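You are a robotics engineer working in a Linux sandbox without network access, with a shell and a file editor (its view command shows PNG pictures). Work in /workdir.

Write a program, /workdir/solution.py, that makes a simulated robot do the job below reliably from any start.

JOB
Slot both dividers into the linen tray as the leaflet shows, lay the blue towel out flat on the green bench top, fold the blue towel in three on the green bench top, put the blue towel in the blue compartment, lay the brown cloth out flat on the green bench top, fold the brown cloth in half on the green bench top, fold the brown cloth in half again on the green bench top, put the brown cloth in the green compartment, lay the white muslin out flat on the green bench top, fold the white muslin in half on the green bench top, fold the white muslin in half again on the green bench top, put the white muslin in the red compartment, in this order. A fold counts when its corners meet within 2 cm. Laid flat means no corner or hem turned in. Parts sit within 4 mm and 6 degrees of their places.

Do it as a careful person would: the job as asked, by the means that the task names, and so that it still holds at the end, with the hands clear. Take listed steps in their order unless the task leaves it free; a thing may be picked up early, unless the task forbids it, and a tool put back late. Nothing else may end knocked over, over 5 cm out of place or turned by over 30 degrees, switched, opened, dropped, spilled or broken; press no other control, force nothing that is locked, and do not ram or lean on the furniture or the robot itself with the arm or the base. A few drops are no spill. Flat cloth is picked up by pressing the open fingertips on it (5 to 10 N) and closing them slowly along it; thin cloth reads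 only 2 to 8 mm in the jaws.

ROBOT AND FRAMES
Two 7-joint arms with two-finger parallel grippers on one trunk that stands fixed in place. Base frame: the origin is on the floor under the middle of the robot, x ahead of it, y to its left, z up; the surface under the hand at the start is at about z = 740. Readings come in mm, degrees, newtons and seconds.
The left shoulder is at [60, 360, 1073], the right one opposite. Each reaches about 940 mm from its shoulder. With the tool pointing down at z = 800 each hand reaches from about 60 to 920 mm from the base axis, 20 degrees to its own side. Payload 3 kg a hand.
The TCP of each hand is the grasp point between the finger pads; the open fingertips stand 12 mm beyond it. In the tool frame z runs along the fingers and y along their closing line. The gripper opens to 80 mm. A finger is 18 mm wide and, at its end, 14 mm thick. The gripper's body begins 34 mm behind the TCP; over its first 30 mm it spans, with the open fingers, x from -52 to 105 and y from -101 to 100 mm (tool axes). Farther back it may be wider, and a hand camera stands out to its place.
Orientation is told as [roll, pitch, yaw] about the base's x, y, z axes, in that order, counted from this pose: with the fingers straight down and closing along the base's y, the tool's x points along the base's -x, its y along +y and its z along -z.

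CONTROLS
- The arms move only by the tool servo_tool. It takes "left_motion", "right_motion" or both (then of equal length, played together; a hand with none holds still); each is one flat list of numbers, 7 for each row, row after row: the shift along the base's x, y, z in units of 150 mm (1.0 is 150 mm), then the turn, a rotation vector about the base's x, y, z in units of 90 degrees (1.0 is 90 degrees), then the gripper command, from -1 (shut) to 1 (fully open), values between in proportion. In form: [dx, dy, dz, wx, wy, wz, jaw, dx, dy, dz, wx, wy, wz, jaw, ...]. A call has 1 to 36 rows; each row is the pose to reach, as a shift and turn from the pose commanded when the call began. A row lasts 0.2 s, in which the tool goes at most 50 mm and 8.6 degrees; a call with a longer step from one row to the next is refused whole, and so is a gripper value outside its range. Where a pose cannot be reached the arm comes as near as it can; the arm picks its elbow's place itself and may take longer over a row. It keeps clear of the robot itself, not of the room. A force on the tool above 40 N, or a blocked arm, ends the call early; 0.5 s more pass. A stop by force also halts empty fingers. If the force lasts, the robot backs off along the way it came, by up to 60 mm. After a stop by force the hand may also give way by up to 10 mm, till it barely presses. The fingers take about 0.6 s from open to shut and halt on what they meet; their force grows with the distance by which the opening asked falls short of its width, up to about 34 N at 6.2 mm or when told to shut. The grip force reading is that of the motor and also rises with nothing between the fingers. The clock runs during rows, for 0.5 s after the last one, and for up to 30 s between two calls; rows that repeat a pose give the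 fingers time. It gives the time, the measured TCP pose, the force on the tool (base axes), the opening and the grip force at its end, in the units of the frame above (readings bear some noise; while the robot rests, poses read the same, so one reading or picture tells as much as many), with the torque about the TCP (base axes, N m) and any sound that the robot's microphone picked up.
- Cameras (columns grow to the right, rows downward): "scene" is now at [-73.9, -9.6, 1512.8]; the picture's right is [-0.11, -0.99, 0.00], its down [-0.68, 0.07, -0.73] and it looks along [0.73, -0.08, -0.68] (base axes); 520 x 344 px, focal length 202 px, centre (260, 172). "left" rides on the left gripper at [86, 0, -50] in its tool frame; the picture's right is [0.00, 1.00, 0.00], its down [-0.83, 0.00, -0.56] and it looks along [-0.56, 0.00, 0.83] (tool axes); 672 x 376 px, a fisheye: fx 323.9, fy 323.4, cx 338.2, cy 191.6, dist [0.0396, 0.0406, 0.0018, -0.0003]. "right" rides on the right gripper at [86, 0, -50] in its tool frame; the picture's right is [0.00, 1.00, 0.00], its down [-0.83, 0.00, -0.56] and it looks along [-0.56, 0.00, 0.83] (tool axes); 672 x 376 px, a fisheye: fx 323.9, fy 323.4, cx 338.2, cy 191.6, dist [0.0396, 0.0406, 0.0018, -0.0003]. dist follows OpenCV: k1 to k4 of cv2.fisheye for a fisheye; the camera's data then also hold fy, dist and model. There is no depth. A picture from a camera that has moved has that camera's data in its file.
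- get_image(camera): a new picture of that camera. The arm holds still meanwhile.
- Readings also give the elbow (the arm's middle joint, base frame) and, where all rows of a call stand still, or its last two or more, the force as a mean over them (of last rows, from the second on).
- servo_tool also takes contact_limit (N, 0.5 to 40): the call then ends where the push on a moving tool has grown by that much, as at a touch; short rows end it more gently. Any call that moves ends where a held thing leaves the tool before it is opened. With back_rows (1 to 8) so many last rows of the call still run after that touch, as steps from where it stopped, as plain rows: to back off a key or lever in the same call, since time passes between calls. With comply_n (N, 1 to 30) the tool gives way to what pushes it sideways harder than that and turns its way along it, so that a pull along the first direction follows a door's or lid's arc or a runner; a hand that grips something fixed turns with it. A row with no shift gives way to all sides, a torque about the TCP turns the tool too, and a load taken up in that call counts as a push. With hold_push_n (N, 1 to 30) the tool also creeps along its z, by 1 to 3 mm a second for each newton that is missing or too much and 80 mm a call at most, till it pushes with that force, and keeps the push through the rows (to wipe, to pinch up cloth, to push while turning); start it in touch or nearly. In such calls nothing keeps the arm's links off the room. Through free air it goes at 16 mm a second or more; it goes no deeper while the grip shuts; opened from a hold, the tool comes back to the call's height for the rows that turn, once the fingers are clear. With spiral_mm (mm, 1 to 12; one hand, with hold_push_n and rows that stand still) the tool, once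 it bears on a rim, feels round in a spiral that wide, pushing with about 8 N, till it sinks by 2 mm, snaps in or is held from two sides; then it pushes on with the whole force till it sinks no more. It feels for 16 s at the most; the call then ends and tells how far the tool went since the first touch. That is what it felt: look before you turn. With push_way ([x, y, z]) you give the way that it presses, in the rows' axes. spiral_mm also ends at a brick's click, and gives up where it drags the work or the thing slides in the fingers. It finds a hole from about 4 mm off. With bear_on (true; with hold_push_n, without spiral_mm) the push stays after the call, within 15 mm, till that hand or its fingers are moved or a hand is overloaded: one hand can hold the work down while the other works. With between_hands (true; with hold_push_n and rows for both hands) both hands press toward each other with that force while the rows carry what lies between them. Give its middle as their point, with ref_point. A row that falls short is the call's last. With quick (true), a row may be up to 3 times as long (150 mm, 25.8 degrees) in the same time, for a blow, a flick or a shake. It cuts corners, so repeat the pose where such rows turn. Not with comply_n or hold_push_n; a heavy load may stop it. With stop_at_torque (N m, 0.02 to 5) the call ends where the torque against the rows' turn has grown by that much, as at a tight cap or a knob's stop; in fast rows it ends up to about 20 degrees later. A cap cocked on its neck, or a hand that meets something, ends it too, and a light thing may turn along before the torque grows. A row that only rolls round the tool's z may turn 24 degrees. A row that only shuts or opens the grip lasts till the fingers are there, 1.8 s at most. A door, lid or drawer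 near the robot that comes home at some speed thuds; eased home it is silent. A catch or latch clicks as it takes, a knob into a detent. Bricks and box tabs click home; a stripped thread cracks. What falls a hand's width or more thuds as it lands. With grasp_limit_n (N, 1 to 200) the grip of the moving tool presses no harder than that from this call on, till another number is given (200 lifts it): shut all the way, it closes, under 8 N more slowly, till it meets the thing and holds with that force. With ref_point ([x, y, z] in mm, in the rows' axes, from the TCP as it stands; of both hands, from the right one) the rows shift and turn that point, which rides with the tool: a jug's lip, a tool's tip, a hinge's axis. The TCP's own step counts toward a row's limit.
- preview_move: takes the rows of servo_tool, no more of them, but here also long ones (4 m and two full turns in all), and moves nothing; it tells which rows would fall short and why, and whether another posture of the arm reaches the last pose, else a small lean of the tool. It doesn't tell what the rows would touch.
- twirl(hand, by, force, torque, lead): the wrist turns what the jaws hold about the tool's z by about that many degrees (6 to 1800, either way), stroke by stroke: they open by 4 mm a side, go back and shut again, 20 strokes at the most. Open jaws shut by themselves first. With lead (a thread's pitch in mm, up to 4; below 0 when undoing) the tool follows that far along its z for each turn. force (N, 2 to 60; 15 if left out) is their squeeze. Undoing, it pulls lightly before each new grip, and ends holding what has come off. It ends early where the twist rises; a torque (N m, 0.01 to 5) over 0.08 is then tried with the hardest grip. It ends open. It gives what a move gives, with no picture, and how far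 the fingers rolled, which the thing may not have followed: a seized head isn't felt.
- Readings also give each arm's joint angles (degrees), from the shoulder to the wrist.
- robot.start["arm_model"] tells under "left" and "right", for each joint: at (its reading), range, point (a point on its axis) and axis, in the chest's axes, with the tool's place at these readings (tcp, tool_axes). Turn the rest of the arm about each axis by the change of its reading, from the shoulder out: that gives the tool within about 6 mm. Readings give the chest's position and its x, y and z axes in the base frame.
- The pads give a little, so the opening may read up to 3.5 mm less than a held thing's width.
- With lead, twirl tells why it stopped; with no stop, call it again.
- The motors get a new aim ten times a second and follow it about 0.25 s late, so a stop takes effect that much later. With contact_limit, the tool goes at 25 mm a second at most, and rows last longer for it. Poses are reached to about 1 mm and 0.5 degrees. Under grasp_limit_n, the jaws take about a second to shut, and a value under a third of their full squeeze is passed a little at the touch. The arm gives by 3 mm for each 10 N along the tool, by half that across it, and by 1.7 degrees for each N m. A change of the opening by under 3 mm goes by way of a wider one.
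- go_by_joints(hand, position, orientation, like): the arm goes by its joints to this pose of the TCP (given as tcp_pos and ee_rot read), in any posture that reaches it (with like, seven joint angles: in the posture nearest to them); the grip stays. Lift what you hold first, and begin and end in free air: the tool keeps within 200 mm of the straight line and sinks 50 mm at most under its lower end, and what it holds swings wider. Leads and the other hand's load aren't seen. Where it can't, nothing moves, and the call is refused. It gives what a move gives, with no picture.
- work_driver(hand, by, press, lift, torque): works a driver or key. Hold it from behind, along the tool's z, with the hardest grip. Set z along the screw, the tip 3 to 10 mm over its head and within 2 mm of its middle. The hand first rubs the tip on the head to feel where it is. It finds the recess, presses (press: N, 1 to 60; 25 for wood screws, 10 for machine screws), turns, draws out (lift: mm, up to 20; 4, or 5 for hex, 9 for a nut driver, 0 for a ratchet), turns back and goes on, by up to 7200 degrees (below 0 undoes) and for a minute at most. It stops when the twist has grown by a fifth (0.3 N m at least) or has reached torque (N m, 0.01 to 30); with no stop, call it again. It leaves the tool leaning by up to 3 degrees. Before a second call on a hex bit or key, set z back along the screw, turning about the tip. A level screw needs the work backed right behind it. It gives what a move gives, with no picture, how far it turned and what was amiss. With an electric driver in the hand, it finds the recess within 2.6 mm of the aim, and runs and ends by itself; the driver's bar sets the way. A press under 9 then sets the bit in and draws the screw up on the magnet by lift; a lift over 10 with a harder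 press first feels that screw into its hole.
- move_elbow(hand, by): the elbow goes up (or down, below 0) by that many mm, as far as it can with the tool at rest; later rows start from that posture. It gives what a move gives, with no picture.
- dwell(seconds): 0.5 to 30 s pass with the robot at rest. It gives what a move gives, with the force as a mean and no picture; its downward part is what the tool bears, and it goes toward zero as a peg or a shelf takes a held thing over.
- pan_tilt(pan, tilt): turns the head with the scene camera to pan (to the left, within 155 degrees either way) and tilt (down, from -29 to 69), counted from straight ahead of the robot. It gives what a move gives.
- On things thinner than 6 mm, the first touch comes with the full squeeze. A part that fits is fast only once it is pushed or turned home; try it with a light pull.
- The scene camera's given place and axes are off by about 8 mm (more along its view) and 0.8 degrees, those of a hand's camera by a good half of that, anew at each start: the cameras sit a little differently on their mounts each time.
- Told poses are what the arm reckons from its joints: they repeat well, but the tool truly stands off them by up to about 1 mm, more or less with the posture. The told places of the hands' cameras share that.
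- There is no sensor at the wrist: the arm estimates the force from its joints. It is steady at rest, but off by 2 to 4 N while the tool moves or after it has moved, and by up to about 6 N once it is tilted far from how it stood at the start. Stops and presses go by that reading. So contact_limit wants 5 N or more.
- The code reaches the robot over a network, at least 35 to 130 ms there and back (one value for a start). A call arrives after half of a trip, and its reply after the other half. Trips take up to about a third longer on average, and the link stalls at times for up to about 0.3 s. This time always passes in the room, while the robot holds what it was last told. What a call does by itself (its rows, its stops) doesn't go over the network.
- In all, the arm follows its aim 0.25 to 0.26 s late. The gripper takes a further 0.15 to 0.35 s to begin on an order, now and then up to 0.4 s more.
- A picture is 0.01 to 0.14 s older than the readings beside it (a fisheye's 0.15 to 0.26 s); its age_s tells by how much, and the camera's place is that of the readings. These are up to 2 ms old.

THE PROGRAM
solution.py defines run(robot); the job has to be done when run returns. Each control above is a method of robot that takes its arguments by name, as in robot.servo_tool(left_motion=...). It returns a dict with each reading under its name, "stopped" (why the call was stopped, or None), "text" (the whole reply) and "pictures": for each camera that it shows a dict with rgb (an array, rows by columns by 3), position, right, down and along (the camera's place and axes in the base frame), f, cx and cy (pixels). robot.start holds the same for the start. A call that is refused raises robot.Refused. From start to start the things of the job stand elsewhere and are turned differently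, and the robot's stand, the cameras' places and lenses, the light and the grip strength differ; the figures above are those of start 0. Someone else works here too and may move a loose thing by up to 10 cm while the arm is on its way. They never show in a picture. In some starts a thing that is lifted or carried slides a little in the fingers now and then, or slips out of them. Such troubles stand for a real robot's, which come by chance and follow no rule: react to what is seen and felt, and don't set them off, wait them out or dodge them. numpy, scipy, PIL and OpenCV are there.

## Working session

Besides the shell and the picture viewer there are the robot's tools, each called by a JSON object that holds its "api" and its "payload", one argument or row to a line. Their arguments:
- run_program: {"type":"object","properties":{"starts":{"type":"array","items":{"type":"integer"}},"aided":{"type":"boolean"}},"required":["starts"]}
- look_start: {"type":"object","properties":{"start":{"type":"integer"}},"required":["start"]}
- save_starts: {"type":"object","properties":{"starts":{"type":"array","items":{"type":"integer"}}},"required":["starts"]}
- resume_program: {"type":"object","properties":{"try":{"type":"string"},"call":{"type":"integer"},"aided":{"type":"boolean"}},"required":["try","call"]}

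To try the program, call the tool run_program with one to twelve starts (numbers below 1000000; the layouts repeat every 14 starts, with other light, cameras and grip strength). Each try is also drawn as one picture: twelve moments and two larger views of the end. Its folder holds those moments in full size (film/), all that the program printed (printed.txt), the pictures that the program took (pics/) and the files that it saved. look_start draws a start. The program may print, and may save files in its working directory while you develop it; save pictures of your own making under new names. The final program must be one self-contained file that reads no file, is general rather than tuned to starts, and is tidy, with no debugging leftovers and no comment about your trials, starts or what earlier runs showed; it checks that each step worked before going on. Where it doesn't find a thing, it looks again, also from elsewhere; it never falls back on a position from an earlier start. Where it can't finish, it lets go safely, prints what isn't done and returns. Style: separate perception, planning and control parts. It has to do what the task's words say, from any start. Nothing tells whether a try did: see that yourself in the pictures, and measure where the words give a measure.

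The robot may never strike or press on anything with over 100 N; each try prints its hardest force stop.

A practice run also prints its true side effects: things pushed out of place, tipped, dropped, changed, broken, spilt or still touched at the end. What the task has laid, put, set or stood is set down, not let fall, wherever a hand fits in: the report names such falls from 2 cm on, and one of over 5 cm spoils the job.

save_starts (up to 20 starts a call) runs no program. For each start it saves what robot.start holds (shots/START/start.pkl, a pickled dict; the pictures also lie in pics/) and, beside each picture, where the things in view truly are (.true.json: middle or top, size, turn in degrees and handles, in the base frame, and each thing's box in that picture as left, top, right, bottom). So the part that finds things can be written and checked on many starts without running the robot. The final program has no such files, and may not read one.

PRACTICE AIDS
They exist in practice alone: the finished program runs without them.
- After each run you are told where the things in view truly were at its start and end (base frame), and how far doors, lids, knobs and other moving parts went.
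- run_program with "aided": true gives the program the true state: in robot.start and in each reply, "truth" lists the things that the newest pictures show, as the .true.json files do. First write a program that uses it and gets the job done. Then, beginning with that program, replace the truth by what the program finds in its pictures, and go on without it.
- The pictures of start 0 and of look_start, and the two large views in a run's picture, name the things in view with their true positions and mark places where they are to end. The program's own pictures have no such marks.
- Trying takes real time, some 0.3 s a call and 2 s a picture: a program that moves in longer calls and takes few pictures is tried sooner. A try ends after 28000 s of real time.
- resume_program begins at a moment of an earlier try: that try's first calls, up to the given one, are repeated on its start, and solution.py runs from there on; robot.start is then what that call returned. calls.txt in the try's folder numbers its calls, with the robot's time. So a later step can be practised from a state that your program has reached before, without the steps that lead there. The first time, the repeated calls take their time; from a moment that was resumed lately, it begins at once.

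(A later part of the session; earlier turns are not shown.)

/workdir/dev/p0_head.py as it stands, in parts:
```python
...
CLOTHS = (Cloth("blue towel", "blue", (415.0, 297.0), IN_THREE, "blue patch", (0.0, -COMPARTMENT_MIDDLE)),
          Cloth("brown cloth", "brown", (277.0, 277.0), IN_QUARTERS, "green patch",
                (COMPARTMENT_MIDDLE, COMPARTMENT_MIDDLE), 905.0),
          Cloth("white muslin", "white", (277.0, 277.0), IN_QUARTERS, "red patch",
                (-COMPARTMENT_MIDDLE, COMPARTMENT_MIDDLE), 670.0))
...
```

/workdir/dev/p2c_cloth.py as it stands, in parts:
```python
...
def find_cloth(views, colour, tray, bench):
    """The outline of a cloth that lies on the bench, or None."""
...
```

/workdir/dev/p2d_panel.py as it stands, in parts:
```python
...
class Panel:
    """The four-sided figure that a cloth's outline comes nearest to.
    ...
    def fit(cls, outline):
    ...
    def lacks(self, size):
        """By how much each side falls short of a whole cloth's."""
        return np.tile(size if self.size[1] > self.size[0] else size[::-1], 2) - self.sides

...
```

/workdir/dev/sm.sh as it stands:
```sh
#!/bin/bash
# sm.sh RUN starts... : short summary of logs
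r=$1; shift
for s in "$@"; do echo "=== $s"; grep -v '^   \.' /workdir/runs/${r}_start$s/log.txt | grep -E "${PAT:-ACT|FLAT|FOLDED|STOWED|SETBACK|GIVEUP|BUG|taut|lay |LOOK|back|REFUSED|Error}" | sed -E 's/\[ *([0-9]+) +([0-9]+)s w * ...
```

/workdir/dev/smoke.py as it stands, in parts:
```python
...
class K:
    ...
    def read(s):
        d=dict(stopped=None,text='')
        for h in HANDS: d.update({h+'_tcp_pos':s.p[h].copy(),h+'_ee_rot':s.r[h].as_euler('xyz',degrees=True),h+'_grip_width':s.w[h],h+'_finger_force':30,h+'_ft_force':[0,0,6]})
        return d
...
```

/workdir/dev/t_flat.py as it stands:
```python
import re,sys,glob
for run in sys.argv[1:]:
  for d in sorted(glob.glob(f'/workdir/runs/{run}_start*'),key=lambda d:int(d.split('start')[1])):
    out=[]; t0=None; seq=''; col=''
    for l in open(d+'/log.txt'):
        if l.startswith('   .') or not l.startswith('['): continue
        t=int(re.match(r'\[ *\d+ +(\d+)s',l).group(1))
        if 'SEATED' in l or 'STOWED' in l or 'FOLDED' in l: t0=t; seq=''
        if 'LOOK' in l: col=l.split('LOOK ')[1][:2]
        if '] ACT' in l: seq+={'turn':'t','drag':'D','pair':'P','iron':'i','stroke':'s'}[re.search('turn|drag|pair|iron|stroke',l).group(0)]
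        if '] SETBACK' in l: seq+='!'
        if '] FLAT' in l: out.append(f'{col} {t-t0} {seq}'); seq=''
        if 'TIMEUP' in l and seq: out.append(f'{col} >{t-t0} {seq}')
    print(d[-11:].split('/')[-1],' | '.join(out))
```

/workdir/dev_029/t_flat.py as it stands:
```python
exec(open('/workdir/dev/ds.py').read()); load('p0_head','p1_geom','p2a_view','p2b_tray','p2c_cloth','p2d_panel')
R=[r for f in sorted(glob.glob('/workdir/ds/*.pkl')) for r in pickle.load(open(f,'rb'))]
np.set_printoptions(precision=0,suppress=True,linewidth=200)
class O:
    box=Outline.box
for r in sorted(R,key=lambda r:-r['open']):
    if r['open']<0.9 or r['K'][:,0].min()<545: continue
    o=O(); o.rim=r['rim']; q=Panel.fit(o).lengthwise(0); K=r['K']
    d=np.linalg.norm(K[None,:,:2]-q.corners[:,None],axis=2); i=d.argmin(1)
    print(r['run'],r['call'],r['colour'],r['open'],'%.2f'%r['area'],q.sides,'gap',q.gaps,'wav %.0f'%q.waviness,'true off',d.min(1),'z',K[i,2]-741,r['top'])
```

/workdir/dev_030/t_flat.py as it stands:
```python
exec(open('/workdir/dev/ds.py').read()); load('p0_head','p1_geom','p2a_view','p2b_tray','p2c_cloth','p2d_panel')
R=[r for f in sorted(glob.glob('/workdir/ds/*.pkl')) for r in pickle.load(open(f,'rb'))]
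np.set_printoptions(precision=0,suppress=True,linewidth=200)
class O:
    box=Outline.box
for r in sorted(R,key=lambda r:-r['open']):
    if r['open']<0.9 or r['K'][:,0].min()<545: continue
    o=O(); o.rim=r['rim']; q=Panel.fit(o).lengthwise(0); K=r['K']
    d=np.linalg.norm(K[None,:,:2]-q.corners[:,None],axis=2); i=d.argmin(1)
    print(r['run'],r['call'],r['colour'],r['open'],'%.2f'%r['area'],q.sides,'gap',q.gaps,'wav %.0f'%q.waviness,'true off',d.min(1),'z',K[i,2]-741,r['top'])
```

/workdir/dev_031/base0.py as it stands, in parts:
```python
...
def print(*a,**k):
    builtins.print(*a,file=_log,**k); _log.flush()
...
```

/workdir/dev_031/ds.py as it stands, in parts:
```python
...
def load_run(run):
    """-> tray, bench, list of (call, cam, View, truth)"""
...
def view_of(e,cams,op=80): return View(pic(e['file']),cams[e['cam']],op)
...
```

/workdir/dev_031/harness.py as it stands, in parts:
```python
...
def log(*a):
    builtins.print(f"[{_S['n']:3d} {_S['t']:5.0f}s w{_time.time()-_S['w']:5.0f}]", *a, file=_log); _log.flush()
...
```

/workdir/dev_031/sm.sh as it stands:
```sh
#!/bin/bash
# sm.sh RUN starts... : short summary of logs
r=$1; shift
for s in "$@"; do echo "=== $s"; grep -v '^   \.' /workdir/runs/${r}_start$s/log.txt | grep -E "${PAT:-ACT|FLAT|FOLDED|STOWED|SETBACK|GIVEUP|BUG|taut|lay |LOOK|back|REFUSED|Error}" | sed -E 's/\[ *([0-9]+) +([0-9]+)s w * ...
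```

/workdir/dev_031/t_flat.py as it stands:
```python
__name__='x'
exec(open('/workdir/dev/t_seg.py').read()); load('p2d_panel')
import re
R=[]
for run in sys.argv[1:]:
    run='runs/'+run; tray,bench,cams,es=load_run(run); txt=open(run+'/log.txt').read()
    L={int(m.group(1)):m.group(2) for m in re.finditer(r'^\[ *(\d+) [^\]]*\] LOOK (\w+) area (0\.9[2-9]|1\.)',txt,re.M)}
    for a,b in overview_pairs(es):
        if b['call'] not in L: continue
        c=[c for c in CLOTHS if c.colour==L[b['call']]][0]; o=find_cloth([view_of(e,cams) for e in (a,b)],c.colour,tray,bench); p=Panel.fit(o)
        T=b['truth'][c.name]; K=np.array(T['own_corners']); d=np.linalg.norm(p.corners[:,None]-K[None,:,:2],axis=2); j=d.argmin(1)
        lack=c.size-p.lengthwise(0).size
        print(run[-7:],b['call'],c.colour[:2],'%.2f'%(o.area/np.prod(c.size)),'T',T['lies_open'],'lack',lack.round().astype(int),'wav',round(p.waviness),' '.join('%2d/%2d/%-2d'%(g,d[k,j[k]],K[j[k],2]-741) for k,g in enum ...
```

```bash
cd /workdir; PAT="SETBACK|FOLDED|FLAT|STOWED|DIVIDER|TIMEUP|fetch|astray" W=140 dev/sm.sh 035 48 49 50 51 52 53 | uniq -f2
```

```text
=== 48
197 340s FLAT 2 T0.99
221 380s FOLDED 0.6666666666666666 flaw -7 [415. 297.] [298 275 287 275] [5 5 3 4] [293, 291, 138, 140, 325, 322]
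253 432s FOLDED 1 flaw -3 [276 297. ] [296 142 298 142. ] [3 4 3. 7] [293, 292, 135, 126, 323, 318]
288 500s STOWED T0.34 [760 -717] [291, 294, 115, 124, 315, 318]
288 500s astray 0 {'red patch': 0, 'green patch': 0, 'bench': 0} 1.1861263234757211
453 809s FLAT 5 T0.99
490 864s FOLDED 1 flaw -8 [277. 277.] [278 138 273. 135] [4 5 6 6] [11, 10, 265, 269, 262, 272]
535 937s FOLDED 1 flaw -4 [277. 138] [140 139 136. 141] [5 3 5 3] [4, 2, 11, 8, 8, 10]
570 1000s STOWED T0.23 [852. -535.] [7, 1, 10, 11, 11, 11]
570 1000s astray 0 {'red patch': 0, 'bench': 0} 0.926898565079696
677 1201s TIMEUP
=== 49
54 94s SETBACK the short divider did not find its slots
173 307s FLAT 2 T0.97
205 361s FOLDED 0.6666666666666666 flaw -5 [415. 297.] [303 275 290 275] [5 6. 2. 0] [294, 291, 141, 148, 324, 329]
237 410s FOLDED 1 flaw -2 [276 297. ] [304. 142 300 141] [3 4 4 4] [294, 298, 132, 134, 324, 325]
272 478s STOWED T0.34 [759 -684] [292, 294, 124, 128, 320, 319]
272 478s SETBACK it does not lie neatly in its compartment
282 486s SETBACK it is not to be seen on the bench
294 496s fetch [[672 -631]
334 569s SETBACK it is not to be seen on the bench
346 579s fetch [[694 -627]
380 642s SETBACK it is not to be seen on the bench
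392 652s fetch [[662 -737. ]
426 715s SETBACK it is not to be seen on the bench
438 725s fetch [[689. -730.]
450 753s SETBACK stopped in row 7 (right hand): the held thing left the tool; the commanded pose is now the measured one
462 764s fetch [[701 -715]
496 825s SETBACK it is not to be seen on the bench
508 835s fetch [[697 -715. ]
542 895s SETBACK it is not to be seen on the bench
554 905s fetch [[698. -714]
=== 50
207 349s FLAT 5 T0.98
231 387s FOLDED 0.6666666666666666 flaw -2 [415. 297.] [301 283 289 272] [3 6 3 4. ] [293, 289, 151, 142, 326, 326]
264 437s FOLDED 1 flaw -2 [276 297. ] [301 143 301 143] [8 7 3 6] [294, 295, 122, 124, 317, 321]
299 504s STOWED T0.35 [758. -666] [295, 289, 123, 121, 313, 320]
299 504s astray 0 {'red patch': 0, 'green patch': 0, 'bench': 0} 1.2126080077887307
461 789s FLAT 2 T0.97
515 867s FOLDED 1 flaw -6 [277. 277.] [277 136 277 140] [5 3 3 2. ] [264, 271, 19, 6, 276, 259]
561 938s FOLDED 1 flaw -2 [277. 138] [140 142 139 138] [5 4 7 4] [6, 13, 13, 5, 12, 9]
596 1002s STOWED T0.27 [851 -484] [9, 18, 17, 5, 17, 13]
596 1002s astray 0 {'red patch': 0, 'bench': 0} 1.0524312841298595
706 1196s FLAT 2 T0.98
711 1204s TIMEUP
=== 51
35 53s SETBACK the long divider did not find its slots
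151 261s FLAT 1 T0.98
184 317s FOLDED 0.6666666666666666 flaw -5 [415. 297.] [297 278 295 273] [2 4 5. 5] [292, 295, 146, 132, 328, 322]
216 367s FOLDED 1 flaw -2 [276 297. ] [300 141 301 143] [5 2. 7 6] [296, 296, 130, 128, 323, 323]
251 434s STOWED T0.35 [758 -572] [295, 294, 127, 118, 318, 320]
251 434s SETBACK it does not lie neatly in its compartment
261 442s SETBACK it is not to be seen on the bench
273 452s fetch [[612 -519]
423 758s FLAT 3 T0.98
455 806s FOLDED 0.6666666666666666 flaw -5 [415. 297.] [299 274. 290 268] [2 3 4 4] [293, 291, 136, 135, 326, 318]
487 854s FOLDED 1 flaw -1 [276 297. ] [299 134 303 145] [4 5 4 9. ] [293, 293, 125, 133, 319, 321]
522 919s STOWED T0.34 [779 -572] [251, 294, 89, 126, 324, 250]
522 919s astray 0 {'red patch': 0, 'green patch': 0, 'bench': 0} 1.270926128757454
650 1145s FLAT 2 T0.99
688 1200s FOLDED 1 flaw -5 [277. 277.] [281 137 275 140] [4 5 4 7] [263, 267, 2, 11, 264, 266]
693 1211s TIMEUP
=== 52
123 204s FLAT 1 T0.99
164 268s FOLDED 0.6666666666666666 flaw -3 [415. 297.] [301 274. 290 271] [3 4 5. 1] [293, 291, 136, 129, 317, 324]
198 322s FOLDED 1 flaw 1 [276 297. ] [304 146 299 133] [4 5 10 0] [296, 294, 131, 125, 317, 326]
206 340s SETBACK the fold is not neat
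313 526s FLAT 3 T0.99
337 564s FOLDED 0.6666666666666666 flaw -2 [415. 297.] [301 263 293 274] [11 6 10 3] [294, 286, 128, 124, 319, 313]
369 610s FOLDED 1 flaw 5 [276 297. ] [301 145 302 127] [1 5 12 5] [298, 282, 115, 88, 307, 307]
377 628s SETBACK the fold is not neat
506 871s FLAT 4 T0.98
531 910s FOLDED 0.6666666666666666 flaw 11 [415. 297.] [305 283 292. 259] [10 11 2 3] [290, 290, 127, 156, 313, 332]
539 928s SETBACK the fold is not neat
668 1157s FLAT 3 T0.99
692 1195s FOLDED 0.6666666666666666 flaw -1 [415. 297.] [304 276 292 269] [3 3 4 4] [293, 291, 136, 146, 322, 327]
697 1204s TIMEUP
=== 53
132 226s FLAT 2 T0.98
156 263s FOLDED 0.6666666666666666 flaw -3 [415. 297.] [306 273 286 272] [7 2 4 2] [287, 290, 144, 139, 331, 311]
188 312s FOLDED 1 flaw -2 [276 297. ] [304 142 297 142] [6 3 6 4. ] [289, 297, 132, 140, 326, 320]
223 378s STOWED T0.36 [762 -671] [291, 295, 113, 135, 318, 317]
223 378s astray 0 {'red patch': 0, 'green patch': 0, 'bench': 0} 1.2467810636485335
322 550s FLAT 3 T0.97
360 608s FOLDED 1 flaw -4 [277. 277.] [277 136 277 137] [8 4 5 2] [11, 22, 271, 267, 271, 266]
405 677s FOLDED 1 flaw -2 [277. 138] [141 141 140 141] [5 2 6 5. ] [9, 12, 15, 5, 9, 8]
440 739s STOWED T0.25 [852 -488] [6, 13, 12, 4, 11, 8]
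440 739s astray 0 {'red patch': 0, 'bench': 0} 0.9767363056992793
511 857s FLAT 1 T0.99
549 913s FOLDED 1 flaw -3 [277. 277.] [280. 141 283 141. ] [5 5 5 4] [274, 275, 4, 2, 277, 272]
595 985s FOLDED 1 flaw -1 [277. 138] [141 143 142 145] [5 3 3 4] [11, 15, 8, 4, 14, 11]
631 1046s STOWED T0.25 [669 -489] [12, 16, 8, 2, 15, 13]
631 1046s astray 0.09112591067262704 {'green patch': 0, 'bench': 1748} 0.9410783406534687
```

```bash
cd /workdir; for s in 42 43 44 45 46 47 48 49 50 51 53; do echo "== $s"; grep -v '^   \.' runs/035_start$s/log.txt | grep -E "clamp \{|laid \{" | grep -v left | sed -E 's/array//g; s/\[ *([0-9]+) +([0-9]+)s w *[0-9]+\]/\1/' | cut -c1-40 | tr '\n' ';'; echo; done; python3 dev/t_flat.py 035 | tail -40
```

```text
== 42
279 clamp {'right': (3.1, 38.1, ([514.7,;285 laid {'right': (3.1, 38.3, ([ 660.9,;478 clamp {'right': (3.1, 37.9, ([514.5,;483 laid {'right': (2.9, 38.1, ([ 832.3,;
== 43
343 clamp {'right': (4.7, 23.7, ([515.2,;349 laid {'right': (3.9, 23.7, ([ 654.4,;562 clamp {'right': (3.4, 24.2, ([515.5,;567 laid {'right': (3.0, 23.8, ([ 826.2,;
== 44
228 clamp {'right': (3.5, 37.7, ([514.5,;234 laid {'right': (3.2, 36.9, ([ 652.7,;513 clamp {'right': (3.2, 36.7, ([514. ,;518 laid {'right': (3.0, 37.6, ([ 824.8,;
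== 45
228 clamp {'right': (3.1, 42.2, ([515.5,;234 laid {'right': (3.1, 41.8, ([ 654.6,;466 clamp {'right': (3.1, 41.7, ([515. ,;471 laid {'right': (3.1, 41.9, ([ 824.9,;
== 46
380 clamp {'right': (3.5, 33.9, ([514.9,;386 laid {'right': (3.2, 34.2, ([ 653.8,;586 clamp {'right': (3.0, 33.9, ([515. ,;591 laid {'right': (3.0, 33.9, ([ 824.2,;
== 47
250 clamp {'right': (3.4, 41.5, ([515.4,;256 laid {'right': (3.1, 40.9, ([ 654.1,;
== 48
278 clamp {'right': (3.5, 23.8, ([515. ,;284 laid {'right': (3.2, 23.7, ([ 653.8,;560 clamp {'right': (3.1, 24.1, ([514.8,;565 laid {'right': (3.1, 23.9, ([ 824. ,;
== 49
262 clamp {'right': (4.6, 23.4, ([514. ,;268 laid {'right': (3.4, 23.1, ([ 652.7,;
== 50
289 clamp {'right': (3.4, 37.1, ([515.4,;295 laid {'right': (3.1, 36.9, ([ 650.4,;586 clamp {'right': (3.1, 36.9, ([515.5,;591 laid {'right': (3.1, 37.3, ([ 823.4,;
== 51
241 clamp {'right': (4.4, 25.1, ([513.8,;247 laid {'right': (3.5, 25.1, ([ 651.5,;512 clamp {'right': (3.9, 25.1, ([514.7,;518 laid {'right': (3.5, 25.1, ([ 652.3,;
== 53
213 clamp {'right': (3.2, 39.1, ([514.2,;219 laid {'right': (3.1, 38.5, ([ 655.2,;430 clamp {'right': (3.1, 39.1, ([514.7,;435 laid {'right': (2.9, 38.6, ([ 824.6,;621 clamp {'right': (2.9, 39.2, ([514.7,;626 laid {'right': (2.9, 39.3, ([ 640.7,;
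035_start42 bl 229 PDPPis | br 148 DPPis | wh 195 DPPiis
035_start43 bl 350 PPPiiitPiis | br 137 DPPis | wh 179 DPPiis
035_start44 bl 142 PPis | br 311 DPPDPtPiiis | wh >307 DPtPtPDPDtPPt
035_start45 bl 128 PPis | br 212 DPPtPis | wh 259 DPPDPDPPis | wh >112 !PPs
035_start46 bl 220 PPtiis | bl 107 !PPis | br 152 DPPis | wh >178 DPtPtPii
035_start47 bl 183 PtPtPis | br 278 DtPt!tPiiis | br >367 !tPPtPDDPPPiiis
035_start48 bl 246 tPtPtPiis | br 309 DPPPDPiPis | wh >201 DPtiiiP
035_start49 bl 169 PPiis
035_start50 bl 257 PtPtPtPPis | br 285 DPPPiisis | wh 194 DtPtPis
035_start51 bl 129 Pis | bl 324 !!PPPiiis | br 226 DDPiiPis
035_start52 bl 113 Pis | bl 204 !PtPiPis | bl 261 !PPtPtiiPis | bl 247 !PttPtPiis
035_start53 bl 134 PtPis | br 172 DPPPis | wh 118 DPis
```

```bash
cd /workdir; cat dev/t_f1.py; python3 dev/t_f1.py 035; cat dev/bycall.py; cat dev/ds.py
```

```text
import re,sys,glob,json,ast,numpy as np
np.set_printoptions(precision=0,suppress=True,linewidth=220)
for run in sys.argv[1:]:
  for d in sorted(glob.glob(f'runs/{run}_start*'),key=lambda s:int(s.split('start')[-1])):
    k=0
    for l in open(d+'/log.txt'):
        if l.startswith('   .'): continue
        m=re.match(r'\[ *(\d+) +(\d+)s w *\d+\] (\w+) (.*)',l)
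        if not m: continue
        n,tag,rest=int(m[1]),m[3],m[4]
        K=lambda: np.array(ast.literal_eval(re.search(r'\((\[\[.*\]\])',rest).group(1)))
        if tag=='LOOK': col=rest.split()[0]; look=K(); gaps=re.search(r'gaps (\[.*?\])',rest).group(1); sides=re.search(r'yaw \S+ (\[.*?\])',rest).group(1); wav=re.search(r'wavy (\d+)',rest).group(1)
        if tag=='FLAT': k=0
        if tag=='clamped': B=look.copy(); g,sd,wv=gaps,sides,wav
        if tag=='back':
            mid=K(); s=re.search(r'\] (\[\[.*?\]\]) \(',rest); seen=np.array(ast.literal_eval(s.group(1))) if s else None
        if tag=='FOLDED':
            k+=1
            if k==1:
                o=np.argsort(B[:,0]); f,b=o[:2],o[2:]; f=f[np.argsort(-B[f,1])]; b=b[np.argsort(-B[b,1])]
                L=405 if col=='blue' else 270
                e=[look[i]-look[j]+([135,0,0] if col=='blue' else [0,0,0]) for i,j in zip(f,b)]
                print(d[-2:],n,col[:2],'len',np.array([np.linalg.norm(B[i,:2]-B[j,:2])-L for i,j in zip(f,b)]),'zf',B[f,2]-741,'zb',B[b,2]-741,'gaps',np.array([float(x) for x in g[1:-1].split()])[[0,1,3,2]],'wv',wv,'seen-true',None if seen is None else (seen-mid[b,:2]).ravel(),'err',e[0],e[1],'zb',look[b,2]-741,'**' if max(map(np.linalg.norm,e))>18 else '')
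42 221 bl len [4. 1.] zf [0 0] zb [0 3] gaps [7. 8. 4. 6.] wv 5 seen-true [-5.  2.  4.  1.] err [-11   2   5] [-9  1  8] zb [0 3] 
42 407 br len [-4. -3.] zf [ 0 -1] zb [0 0] gaps [6. 5. 5. 7.] wv 4 seen-true [2. 2. 8. 0.] err [0 2 9] [ 6 -3  5] zb [0 0] 
42 641 wh len [3. 2.] zf [4 6] zb [ 5 10] gaps [5. 7. 5. 7.] wv 6 seen-true [ 3.  1. -1. -0.] err [-14  -1  -3] [3 1 0] zb [4 3] 
43 285 bl len [-4.  6.] zf [0 2] zb [14  0] gaps [8. 8. 2. 4.] wv 5 seen-true [11. -0.  2.  4.] err [ 2  1 -6] [-3  1  2] zb [15  0] 
43 468 br len [-1.  4.] zf [3 0] zb [1 2] gaps [3. 4. 3. 1.] wv 4 seen-true [ 1. -1. -1.  3.] err [ 2 -1  0] [-1 -2  2] zb [0 1] 
44 171 bl len [6. 7.] zf [0 1] zb [0 0] gaps [5. 6. 2. 5.] wv 5 seen-true [-4. -3. -1.  3.] err [-10  -3   3] [-5 -2  2] zb [0 0] 
44 450 br len [  0. -11.] zf [7 1] zb [0 0] gaps [ 5. 16.  3.  5.] wv 12 seen-true [ 7.  0. -2.  1.] err [ 2 -3  0] [-16  -1   1] zb [1 0] 
45 169 bl len [8. 4.] zf [0 0] zb [0 0] gaps [7. 4. 2. 3.] wv 4 seen-true [-2.  1. -0.  3.] err [-11  -3   8] [-5 -4  2] zb [0 0] 
45 395 br len [ -2. -10.] zf [0 0] zb [0 5] gaps [2. 5. 9. 7.] wv 4 seen-true [ 6.  2.  6. -0.] err [ 2 -1  5] [-1 -2  0] zb [0 5] 
45 661 wh len [-12.  -1.] zf [2 6] zb [0 0] gaps [8. 3. 9. 5.] wv 4 seen-true [15. 16. -0.  0.] err [15 14  5] [-5  1  2] zb [0 0] **
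46 208 bl len [10. -3.] zf [0 2] zb [0 0] gaps [8. 4. 5. 4.] wv 6 seen-true [-3.  0.  2. -2.] err [-8 -2  7] [-15  -8   2] zb [0 0] 
46 323 bl len [  2. -11.] zf [7 0] zb [3 7] gaps [4. 5. 4. 2.] wv 4 seen-true [ 6. -2. 11.  1.] err [-9  0  1] [-3 -1 -2] zb [4 8] 
46 514 br len [1. 3.] zf [0 0] zb [0 0] gaps [3. 4. 4. 3.] wv 3 seen-true [ 6. -1. -2. -3.] err [ 7 -1  2] [-6  0 11] zb [0 0] 
47 191 bl len [6. 7.] zf [0 2] zb [0 0] gaps [4. 5. 4. 6.] wv 2 seen-true [ 7. -4. -2. -3.] err [-3 -2  2] [-5 -3  2] zb [0 1] 
47 445 br len [ 5. -3.] zf [0 5] zb [0 2] gaps [2. 3. 5. 5.] wv 3 seen-true [-1. -1.  5.  2.] err [-2 -7 14] [ 6 -1 -1] zb [0 1] 
48 221 bl len [-1.  4.] zf [0 0] zb [2 0] gaps [4. 6. 5. 6.] wv 2 seen-true [ 6. -2.  4.  6.] err [-3  0  2] [-5  2 10] zb [2 0] 
48 490 br len [-5. -3.] zf [0 2] zb [ 0 13] gaps [ 8.  5.  5. 10.] wv 5 seen-true [ 2. -1.  3. -2.] err [-7  3  8] [4 7 6] zb [0 3] 
49 205 bl len [5. 9.] zf [0 3] zb [4 0] gaps [6. 5. 3. 2.] wv 3 seen-true [ 3.  1. -3.  1.] err [-6 -4  6] [-13  -1  10] zb [4 0] 
50 231 bl len [-3.  7.] zf [6 3] zb [6 0] gaps [8. 4. 6. 2.] wv 4 seen-true [ 4. -2. -4. -1.] err [-7  1 -4] [-16  -3   1] zb [6 0] 
50 515 br len [ 1. -6.] zf [1 0] zb [13  0] gaps [ 6. 11.  5.  4.] wv 3 seen-true [ 2.  4.  0. -0.] err [3 5 2] [-7 12 13] zb [5 0] **
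51 184 bl len [3. 9.] zf [-1  0] zb [1 0] gaps [5. 7. 5. 4.] wv 4 seen-true [ 4. -1. -2.  1.] err [3 0 1] [-11   3   2] zb [1 0] 
51 455 bl len [3. 7.] zf [11  3] zb [0 2] gaps [6. 8. 6. 3.] wv 3 seen-true [ 4. -2. -2.  0.] err [ 0 -4  5] [-1 -2  0] zb [0 2] 
51 688 br len [1. 4.] zf [0 0] zb [12  0] gaps [4. 6. 5. 6.] wv 2 seen-true [ 4.  3. -4. -4.] err [-1  1  1] [-2 -3 10] zb [1 0] 
52 164 bl len [7. 0.] zf [0 0] zb [8 0] gaps [6. 6. 3. 5.] wv 4 seen-true [ 6.  2.  5. -1.] err [ 6 -5 -6] [-1 -7  2] zb [8 0] 
52 337 bl len [1. 1.] zf [1 1] zb [1 0] gaps [4. 4. 5. 9.] wv 6 seen-true [10.  0. 24. -6.] err [7 1 0] [11 -7  2] zb [2 0] 
52 531 bl len [-2. -3.] zf [ 0 14] zb [9 9] gaps [5. 8. 4. 3.] wv 5 seen-true [28. -4. -2. -3.] err [ 8 -5 -4] [-21  -4 -10] zb [ 8 10] **
52 692 bl len [-2. -6.] zf [10 12] zb [0 7] gaps [5. 6. 6. 3.] wv 4 seen-true [10. -3.  4.  1.] err [-1  1  3] [-11   3  -4] zb [1 6] 
53 156 bl len [-4.  9.] zf [0 0] zb [0 0] gaps [6. 5. 7. 6.] wv 10 seen-true [-1.  0.  7.  2.] err [-8  9  9] [-3  6 11] zb [0 1] 
53 360 br len [-6. -1.] zf [0 0] zb [6 0] gaps [4. 5. 3. 4.] wv 4 seen-true [5. 0. 1. 2.] err [11  0  1] [-10   5  19] zb [5 0] **
53 549 wh len [-5.  4.] zf [14  0] zb [0 0] gaps [10.  4.  2.  4.] wv 6 seen-true [0. 1. 3. 0.] err [ 1 -2  0] [ 0 -3  2] zb [0 0] 
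# bycall.py cols scale run:call,call ... -> v/m.png   (log call numbers of get_image; optional crop x0,y0,x1,y1 as run:calls:crop)
__name__='x'
exec(open('/workdir/dev/t_seg.py').read())
cols,sc=int(sys.argv[1]),float(sys.argv[2]); ims=[]
for spec in sys.argv[3:]:
    run,calls,*crop=spec.split(':'); es=load_run('/workdir/runs/'+run)[3]
    for c in calls.split(','):
        e=[e for e in es if e['call']==int(c)][0]; im=Image.open(e['file']).convert('RGB')
        if crop: im=im.crop(tuple(map(int,crop[0].split(','))))
        k=sc*672/im.width; im=np.array(im.resize((int(im.width*k),int(im.height*k)),Image.LANCZOS)); cv2.putText(im,f'{run[-7:]} {c}',(2,12),0,0.4,(255,0,0),1); ims.append(im)
H=max(i.shape[0] for i in ims); W=max(i.shape[1] for i in ims)
ims=[np.pad(i,((0,H-i.shape[0]),(0,W-i.shape[1]),(0,0))) for i in ims]; ims+=[0*ims[0]]*(-len(ims)%cols)
save('/workdir/v/m.png',np.vstack([np.hstack(ims[i:i+cols]) for i in range(0,len(ims),cols)]))
exec(open('/workdir/dev/off.py').read())
def load_run(run):
    """-> tray, bench, list of (call, cam, View, truth)"""
    t,b,c=pickle.load(open(f'{run}/cal.pkl','rb'))
    cams={}
    for h in c: cams[h]=Camera(); cams[h].__dict__.update(c[h])
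    files=[f for f in sorted(glob.glob(f'{run}/pics/*.png'),key=lambda f:int(os.path.basename(f).split('_')[0])) if not os.path.basename(f).startswith('000')]
    lines=[l.split(' ',2) for l in open(f'{run}/truth.txt')] if os.path.exists(f'{run}/truth.txt') else []
    out=[]
    if lines and len(files)>len(lines): files=files[-len(lines):]
    for i,f in enumerate(files):
        cam=f[:-4].split('_')[-1]
        tr=json.loads(lines[i][2]) if i<len(lines) else {}
        out.append(dict(file=f,call=int(lines[i][0]) if i<len(lines) else -1,cam=cam,truth=tr))
    return Frame(**t),Frame(**b),cams,out
def view_of(e,cams,op=80): return View(pic(e['file']),cams[e['cam']],op)
def overview_pairs(es):
    P=[]
    for a,b in zip(es,es[1:]):
        if a['cam']=='left' and b['cam']=='right':
            pa=json.load(open(a['file'][:-4]+'.json'))['position']; pb=json.load(open(b['file'][:-4]+'.json'))['position']
            if abs(pa[2]-pb[2])<40 and abs(pa[0]-pb[0])<70 and 200<pa[1]-pb[1]<450: P.append((a,b))
    return P
```

```bash
cd /workdir; awk '/\[294 /,/\[346 /' runs/035_start49/log.txt | cut -c1-230 | grep -v "get_image" | head -60; grep -E "\] tray " runs/035_start49/log.txt | cut -c1-110
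```

```text
[294   496s w 1185] tray Frame(origin=array([ 760.1, -593.1]), yaw=np.float64(0.2529348458211314)) {'centre': [760.0, -592.0, 760.0], 'yaw': -90.0, 'tilt': 0}
[294   496s w 1185] fetch [[ 672.1 -631.1]
 [ 610.1 -629.1]
 [ 730.1 -629.1]
 [ 722.1 -705.1]
 [ 776.1 -633.1]
 [ 908.1 -631.1]
 [ 854.1 -631.1]
 [ 784.1 -703.1]] ([[617, -614, 760], [909, -624, 749], [907, -748, 753], [613, -742, 758]], 0.34, 761.0)
   . 295  499.1 11 {'quick': True} l[ 574.5  493.9 1129.7][-0. 16. -0.] F[-0. -3. -2.] w80.2 g0 r[ 678.5 -627.8  878.7][ 0. -2. 75.] F[ 0. -1.  0.] w44.1 g0 
   . 296  500.5 4 {'quick': True} l[ 568.8  539.9 1128.5][ 0. 16.  0.] F[ 0. -2. -3.] w80.2 g0 r[ 671.7 -632.1  868.2][ 0. -0. 90.] F[-1.  0.  2.] w44.1 g0 
   . 297  501.7 3  r[ 671.9 -630.6  803.2][ 0.  0. 90.] F[-0. -1.  3.] w44.1 g0 
   . 298  506.9 23 {'hold_push_n': 6.0, 'push_way': [0, 0, -1]} r[ 672.  -631.   782.8][ 0.  0. 90.] F[ 1. -1.  2.] w44.1 g0 
   . 299  508.6 1  r[ 671.9 -631.   782.7][ 0.  0. 90.] F[ 1. -1.  2.] w0.0 g18 
   . 300  510.0 1  r[ 672.  -631.   782.7][ 0.  0. 90.] F[ 1. -1.  1.] w43.3 g0 
   . 301  511.4 4  r[ 671.3 -630.2  852.4][ 0.  0. 90.] F[ 0.  0. -0.] w43.3 g0 
   . 302  513.0 5 {'quick': True} l[ 568.6  540.4 1127.8][-0. 16.  0.] F[ 1.  0. -1.] w80.2 g0 r[ 610.4 -629.7  868.2][-0.  0. 90.] F[-0. -0.  1.] w43.3 g0 
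   . 303  514.2 3  r[ 610.4 -629.4  802.7][ 0.  0. 90.] F[0. 0. 2.] w43.3 g0 
   . 304  519.4 23 {'hold_push_n': 6.0, 'push_way': [0, 0, -1]} r[ 610.5 -629.4  792.1][ 0.  0. 90.] F[-2. -0.  6.] w43.7 g0 
   . 305  521.5 1  r[ 610.4 -629.7  792.2][ 0.  0. 90.] F[ 0. -2.  5.] w0.0 g17 
   . 306  523.2 1  r[ 610.5 -629.5  792.1][ 0. -0. 90.] F[-0. -1.  1.] w43.7 g0 
   . 307  524.6 4  r[ 610.2 -629.   859.1][ 0. -0. 90.] F[-1. -1.  0.] w43.7 g0 
   . 308  527.2 10 {'quick': True} l[ 568.6  540.1 1129. ][ 0. 16.  0.] F[ 2.  0. -1.] w80.2 g0 r[ 730.4 -629.3  868.6][-0.  0.  0.] F[-1.  0.  1.] w43.7 g0 
   . 309  528.4 3  r[ 729.9 -629.2  803.8][-0.  0.  0.] F[-1. -0.  2.] w43.7 g0 
   . 310  533.6 23 {'hold_push_n': 6.0, 'push_way': [0, 0, -1]} r[ 730.1 -629.2  800.2][0. 0. 0.] F[-1.  0.  6.] w44.1 g0 
   . 311  535.3 1  r[ 729.8 -629.   797.7][-0.  0.  0.] F[0. 1. 2.] w0.0 g17 
   . 312  536.5 1  r[ 729.7 -629.1  798. ][-0.  0.  0.] F[-0.  1.  2.] w43.7 g0 
   . 313  537.9 4  r[ 729.5 -628.5  867.7][-0.  0.  0.] F[-2.  0.  0.] w43.7 g0 
   . 314  539.5 5 {'quick': True} l[ 568.7  540.5 1127.9][-0. 16.  0.] F[ 2. -1. -0.] w80.2 g0 r[ 722.1 -705.8  867.6][0. 0. 0.] F[-0. -1.  3.] w43.7 g0 
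   . 315  540.7 3  r[ 722.2 -705.2  803.1][0. 0. 0.] F[-1.  0.  2.] w43.7 g0 
   . 316  545.9 23 {'hold_push_n': 6.0, 'push_way': [0, 0, -1]} r[ 722.7 -704.4  783.8][0. 0. 0.] F[-1.  1.  2.] w43.7 g0 
   . 317  547.3 1  r[ 722.4 -705.5  783.7][0. 0. 0.] F[-1.  1.  2.] w0.0 g18 
   . 318  548.5 1  r[ 722.4 -705.5  783.7][0. 0. 0.] F[-1.  0.  2.] w43.3 g0 
   . 319  550.1 4  r[ 722.3 -704.9  853.5][0. 0. 0.] F[-0. -0.  1.] w43.3 g0 
   . 320  551.7 5 {'quick': True} l[ 569.1  540.  1128.5][-0. 16. -0.] F[-1. -1. -0.] w80.2 g0 r[ 776.1 -632.9  867.9][-0. -0.  0.] F[-1. -0.  0.] w43.3 g0 
   . 321  552.9 3  r[ 776.3 -632.8  804.6][-0. -0.  0.] F[-1.  1.  2.] w43.3 g0 
   . 322  558.1 23 {'hold_push_n': 6.0, 'push_way': [0, 0, -1]} r[ 776.5 -633.   794. ][0. 0. 1.] F[-2.  1.  6.] w43.7 g1 
   . 323  559.8 1  r[ 776.  -633.4  791.5][0. 0. 1.] F[-1. -0.  1.] w0.0 g15 
   . 324  561.2 1  r[ 776.1 -633.9  791.9][0. 0. 1.] F[-1. -2.  1.] w43.7 g0 
   . 325  562.6 4  r[ 776.1 -633.1  860.9][0. 0. 1.] F[-1. -1.  1.] w44.1 g0 
   . 326  565.1 9 {'quick': True} l[ 682.5   98.9 1147.9][-0. 16. -0.] F[ 0. -1.  0.] w80.2 g0 r[ 718.9 -221.6 1149.7][-0. 16. -0.] F[-2.  0.  1.] w80.2 g0 
   . 329  567.2 5 {'quick': True} l[ 728.8  281.  1148.2][ 0. 16. -0.] F[ 2. -1. -2.] w80.2 g0 r[ 666.1  -52.2 1146.6][ 0. 16.  0.] F[-0.  1. -1.] w80.2 g0 
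   . 332  569.4 6 {'quick': True} l[ 632.    -8.1 1148.7][ 0. 16.  0.] F[-0. -1. -1.] w80.2 g0 r[ 728.8 -370.3 1148.8][ 0. 16. -0.] F[-1.  1.  2.] w80.2 g0 
[334   569s w 1282] SETBACK it is not to be seen on the bench
   . 335  570.8 2  l[ 631.9   -8.3 1151.4][ 0. 16.  0.] F[ 1.  0. -2.] w80.2 g0 r[ 729.4 -369.9 1151.3][ 0. 16. -0.] F[-1.  2.  1.] w80.2 g0 
   . 336  572.2 4 {'quick': True} l[ 682.7   98.9 1148.3][-0. 16. -0.] F[ 2. -1. -1.] w80.2 g0 r[ 718.8 -222.  1149.5][-0. 16.  0.] F[-2.  0.  2.] w80.2 g0 
   . 339  574.2 5 {'quick': True} l[ 729.   280.3 1148.4][ 0. 16.  0.] F[ 0.  2. -0.] w80.2 g0 r[ 666.7  -52.2 1147.4][-0. 16.  0.] F[-1.  1.  1.] w80.2 g0 
   . 342  576.4 6 {'quick': True} l[ 631.8   -8.5 1147.7][ 0. 16.  0.] F[ 1. -1. -1.] w80.2 g0 r[ 728.8 -370.4 1149.4][ 0. 16. -0.] F[-1.  0.  0.] w80.2 g0 
   . 345  579.2 9 {'quick': True} l[ 632.3   -7.5 1147.8][ 0. 16.  0.] F[-0. -1. -2.] w80.2 g0 r[ 739.8 -600.3  982. ][  0.  31. -90.] F[-1. -0. -1.] w80.2 g0 
[346   579s w 1302] tray Frame(origin=array([ 760.1, -589.5]), yaw=np.float64(0.8667372082568796)) {'centre': [782.0, -588.0, 760.0], 'yaw': -89.0, 'tilt': 0}
[ 24    26s w   47] tray Frame(origin=array([ 755.3, -576.5]), yaw=np.float64(0.002824440714598756)) {'centre'
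[ 38    56s w   87] tray Frame(origin=array([ 759., -578.]), yaw=np.float64(0.10154990363563038)) {'centre': [
[ 43    63s w   98] tray Frame(origin=array([ 758.8, -578.7]), yaw=np.float64(0.10097001167344719)) {'centre':
[ 59   101s w  148] tray Frame(origin=array([ 758.9, -586.2]), yaw=np.float64(0.26246115929265856)) {'centre':
[ 64   108s w  158] tray Frame(origin=array([ 759. , -587.4]), yaw=np.float64(0.2049859409444669)) {'centre': 
[ 77   138s w  198] tray Frame(origin=array([ 759.2, -592.7]), yaw=np.float64(0.24613869508200772)) {'centre':
[239   413s w  954] tray Frame(origin=array([ 759.4, -592.4]), yaw=np.float64(0.2196587535063651)) {'centre': 
[272   478s w 1150] tray Frame(origin=array([ 759.5, -593.1]), yaw=np.float64(0.12028503583086426)) {'centre':
[294   496s w 1185] tray Frame(origin=array([ 760.1, -593.1]), yaw=np.float64(0.2529348458211314)) {'centre': 
[346   579s w 1302] tray Frame(origin=array([ 760.1, -589.5]), yaw=np.float64(0.8667372082568796)) {'centre': 
[392   652s w 1394] tray Frame(origin=array([ 760.2, -589. ]), yaw=np.float64(1.312342026373004)) {'centre': [
[438   725s w 1489] tray Frame(origin=array([ 761., -588.]), yaw=np.float64(0.6661197174363152)) {'centre': [8
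[462   764s w 1542] tray Frame(origin=array([ 761.2, -579.9]), yaw=np.float64(0.7810790415465572)) {'centre': 
[508   835s w 1614] tray Frame(origin=array([ 761.6, -579. ]), yaw=np.float64(0.7082987544708957)) {'centre': 
[554   905s w 1695] tray Frame(origin=array([ 762. , -578.9]), yaw=np.float64(0.7233755744988756)) {'centre': 
```

```bash
cd /workdir; cat > /tmp/fl.py <<'EOF'
__name__='x'
exec(open('/workdir/dev/t_seg.py').read())
import re
np.set_printoptions(precision=0,suppress=True,linewidth=220)
for d in sorted(glob.glob('/workdir/runs/035_start*')):
    tray,bench,cams,es=load_run(d)
    for l in open(d+'/log.txt'):
        m=re.match(r'\[ *(\d+) +(\d+)s w *\d+\] (LOOK|FLAT) (\w+)',l)
        if not m: continue
        if m[3]=='LOOK': col=m[4]; continue
        n=int(m[1]); a,b=[e for e in es if e['call'] in (n-1,n)]
        cloth=[c for c in CLOTHS if c.colour==col][0]
        o=find_cloth([view_of(a,cams),view_of(b,cams)],col,tray,bench); p=Panel.fit(o)
        K=np.array((b['truth'].get(cloth.name) or a['truth'][cloth.name])['own_corners'])
        j=[np.argmin(np.linalg.norm(K[:,:2]-c,axis=1)) for c in p.corners]
        dd=np.linalg.norm(K[j,:2]-p.corners,axis=1)
        print(d[-2:],n,col[:2],'off',dd,'z',K[j,2]-741,'gaps',p.gaps,'lacks',p.lacks(cloth.size),'wv %.0f'%p.waviness,'open',b['truth'][cloth.name]['lies_open'],'**' if dd.max()>14 else '')
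EOF
python3 /tmp/fl.py; python3 dev/bycall.py 3 0.9 035_start53:359,360:170,40,570,264 035_start50:514,515:170,40,570,264 035_start47:444,445:170,40,570,264
```

```text
Traceback (most recent call last):
  File "/tmp/fl.py", line 13, in <module>
    o=find_cloth([view_of(a,cams),view_of(b,cams)],col,tray,bench); p=Panel.fit(o)
                                                                      ^^^^^
NameError: name 'Panel' is not defined
```

View /workdir/v/m.png

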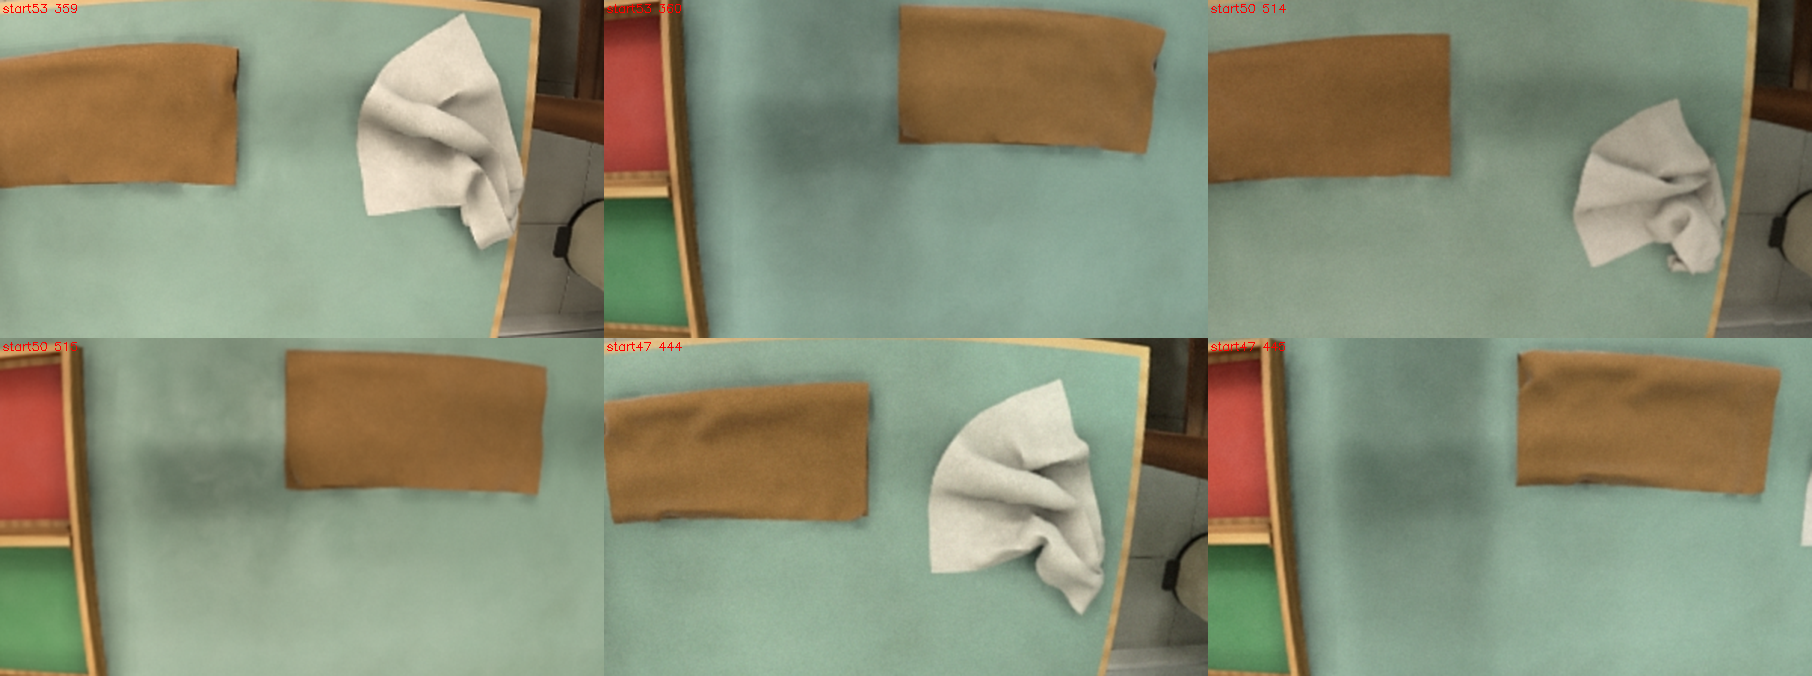

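```bash
cd /workdir; cat dev/off.py; head -5 dev/t_neat.py; sed -i "s#^import re\$#import re; exec(open('/workdir/dev/p2d_panel.py').read())#" /tmp/fl.py; python3 /tmp/fl.py
```

```text
import json,glob,os,pickle,sys,time
from PIL import Image
def load(*parts):
    for p in parts: exec(compile(open(f'/workdir/dev/{p}.py').read(),p,'exec'),globals())
def pic(path):
    d=json.load(open(path[:-4]+'.json')); import numpy as np
    d={k:(np.array(v) if isinstance(v,list) else v) for k,v in d.items()}
    d['rgb']=np.array(Image.open(path).convert('RGB')); return d
def true_start(i):
    T={}
    for c in ['scene','left','right']:
        for t in json.load(open(f'/workdir/shots/{i%14}/pics/000_{c}.true.json'))['things']: T[t['name']]=t
    return T
def save(path,im):
    import numpy as np
    Image.fromarray(np.clip(im,0,255).astype('uint8')).save(path)
exec(open('/workdir/dev/ds.py').read())
load(*[os.path.basename(f)[:-3] for f in sorted(glob.glob('/workdir/dev/p[0-4]*.py'))])
np.set_printoptions(precision=1,suppress=True,linewidth=200)
def log(*a): print('   ',*a)
run=sys.argv[1]; ims=[]
42 196 bl off [5. 4. 5. 7.] z [0. 0. 3. 0.] gaps [7. 8. 6. 3.] lacks [-0.  0.  8.  9.] wv 5 open 0.97 
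42 370 br off [5. 4. 6. 1.] z [0. 0. 0. 0.] gaps [8. 6. 8. 6.] lacks [2. 0. 8. 9.] wv 5 open 0.97 
42 595 wh off [9. 6. 9. 6.] z [4. 5. 9. 4.] gaps [5. 5. 8. 5.] lacks [-1.  4. 10.  6.] wv 6 open 0.94 
43 244 bl off [6. 5. 3. 4.] z [14.  0.  1.  0.] gaps [ 4. 10.  3.  4.] lacks [ 6. -1.  8.  5.] wv 6 open 0.97 
43 430 br off [5. 2. 6. 2.] z [3. 0. 2. 1.] gaps [7. 7. 1. 3.] lacks [ 1. -0. 10.  5.] wv 3 open 0.97 
43 673 wh off [4. 2. 9. 5.] z [0. 0. 6. 0.] gaps [5. 4. 4. 2.] lacks [-0. -3.  5.  1.] wv 3 open 0.98 
44 138 bl off [4. 5. 4. 4.] z [3. 0. 0. 0.] gaps [3. 6. 4. 7.] lacks [9. 1. 7. 1.] wv 4 open 0.98 
44 412 br off [7. 7. 2. 2.] z [6. 1. 0. 0.] gaps [10.  8.  7.  4.] lacks [5. 4. 5. 3.] wv 4 open 0.97 
45 129 bl off [6. 2. 5. 8.] z [0. 0. 0. 0.] gaps [6. 5. 4. 7.] lacks [0. 0. 4. 1.] wv 4 open 0.99 
45 357 br off [1. 5. 8. 9.] z [0. 0. 5. 0.] gaps [ 4. 10.  7.  8.] lacks [4. 2. 8. 2.] wv 3 open 0.97 
45 624 wh off [ 9.  3.  1. 22.] z [2. 5. 0. 0.] gaps [11.  3.  3. 10.] lacks [ 2.  6. 12. -5.] wv 4 open 0.96 **
46 175 bl off [2. 8. 5. 1.] z [0. 2. 0. 0.] gaps [7. 7. 6. 2.] lacks [ 4.  7.  9. -1.] wv 4 open 0.98 
46 299 bl off [2. 2. 7. 6.] z [7. 0. 7. 3.] gaps [4. 5. 2. 4.] lacks [ 2. 12.  2.  9.] wv 4 open 0.97 
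46 476 br off [1. 4. 1. 6.] z [0. 0. 0. 0.] gaps [5. 7. 4. 4.] lacks [ 9. -1. 10.  2.] wv 3 open 0.99 
47 158 bl off [2. 3. 5. 5.] z [0. 0. 2. 0.] gaps [5. 5. 3. 4.] lacks [ 5. -1. 11.  1.] wv 3 open 0.97 
47 408 br off [3. 6. 5. 3.] z [0. 6. 1. 0.] gaps [7. 1. 5. 4.] lacks [ 2. 11.  5. -4.] wv 4 open 0.98 
48 197 bl off [ 2.  2. 10.  7.] z [0. 0. 0. 2.] gaps [4. 6. 6. 5.] lacks [ 1. -2.  9.  6.] wv 2 open 0.99 
48 453 br off [12.  4.  6.  5.] z [ 0.  1. 13.  0.] gaps [14.  8.  8.  6.] lacks [6. 2. 6. 2.] wv 10 open 0.99 
49 173 bl off [5. 4. 1. 2.] z [4. 0. 3. 0.] gaps [5. 5. 3. 1.] lacks [4. 1. 5. 2.] wv 4 open 0.97 
50 207 bl off [ 4.  2.  1. 11.] z [6. 3. 0. 6.] gaps [8. 5. 2. 6.] lacks [ 5.  1.  5. -0.] wv 4 open 0.98 
50 461 br off [ 3. 20.  3.  7.] z [ 1.  0.  0. 13.] gaps [ 5. 14.  5.  6.] lacks [0. 1. 5. 6.] wv 5 open 0.97 **
50 706 wh off [ 5.  4.  8. 10.] z [3. 0. 9. 1.] gaps [7. 7. 7. 8.] lacks [ 2. -5. -1.  2.] wv 5 open 0.98 
51 151 bl off [4. 4. 2. 2.] z [1. 0. 0. 0.] gaps [6. 6. 4. 4.] lacks [ 5. -1.  8. -1.] wv 3 open 0.98 
51 423 bl off [4. 5. 2. 6.] z [10.  3.  2.  0.] gaps [5. 7. 2. 5.] lacks [ 3.  2.  1. -0.] wv 4 open 0.98 
51 650 br off [4. 3. 3. 5.] z [ 0.  0.  0. 11.] gaps [8. 7. 6. 3.] lacks [ 1.  1. 10.  2.] wv 3 open 0.99 
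52 123 bl off [2. 3. 5. 1.] z [1. 0. 8. 0.] gaps [6. 8. 3. 3.] lacks [ 5. -1.  8.  2.] wv 4 open 0.99 
52 313 bl off [ 5.  4. 15.  9.] z [1. 1. 0. 1.] gaps [4. 4. 9. 5.] lacks [-0.  4. -0.  4.] wv 6 open 0.99 **
52 506 bl off [ 3.  8.  7. 11.] z [ 0. 14.  9.  9.] gaps [5. 7. 3. 5.] lacks [-0. 12. -0.  3.] wv 5 open 0.98 
52 668 bl off [ 2.  6.  3. 11.] z [10. 12.  7.  0.] gaps [5. 5. 3. 6.] lacks [ 2.  7. -1. -0.] wv 4 open 0.99 
53 132 bl off [3. 4. 4. 5.] z [0. 0. 0. 0.] gaps [6. 5. 6. 7.] lacks [-4. -2.  8.  9.] wv 10 open 0.98 
53 322 br off [3. 1. 5. 8.] z [0. 0. 0. 6.] gaps [5. 3. 4. 4.] lacks [ 5.  2. 11.  4.] wv 4 open 0.97 
53 511 wh off [10.  3.  4.  2.] z [14.  0.  0.  0.] gaps [8. 5. 4. 1.] lacks [ 2. -6.  7.  1.] wv 3 open 0.99 
```

```bash
cd /workdir; python3 dev/bycall.py 3 0.9 035_start45:623,624:100,20,600,300 035_start50:460,461:100,20,600,300 035_start48:452,453:100,20,600,300
```

```text
(no output)
```

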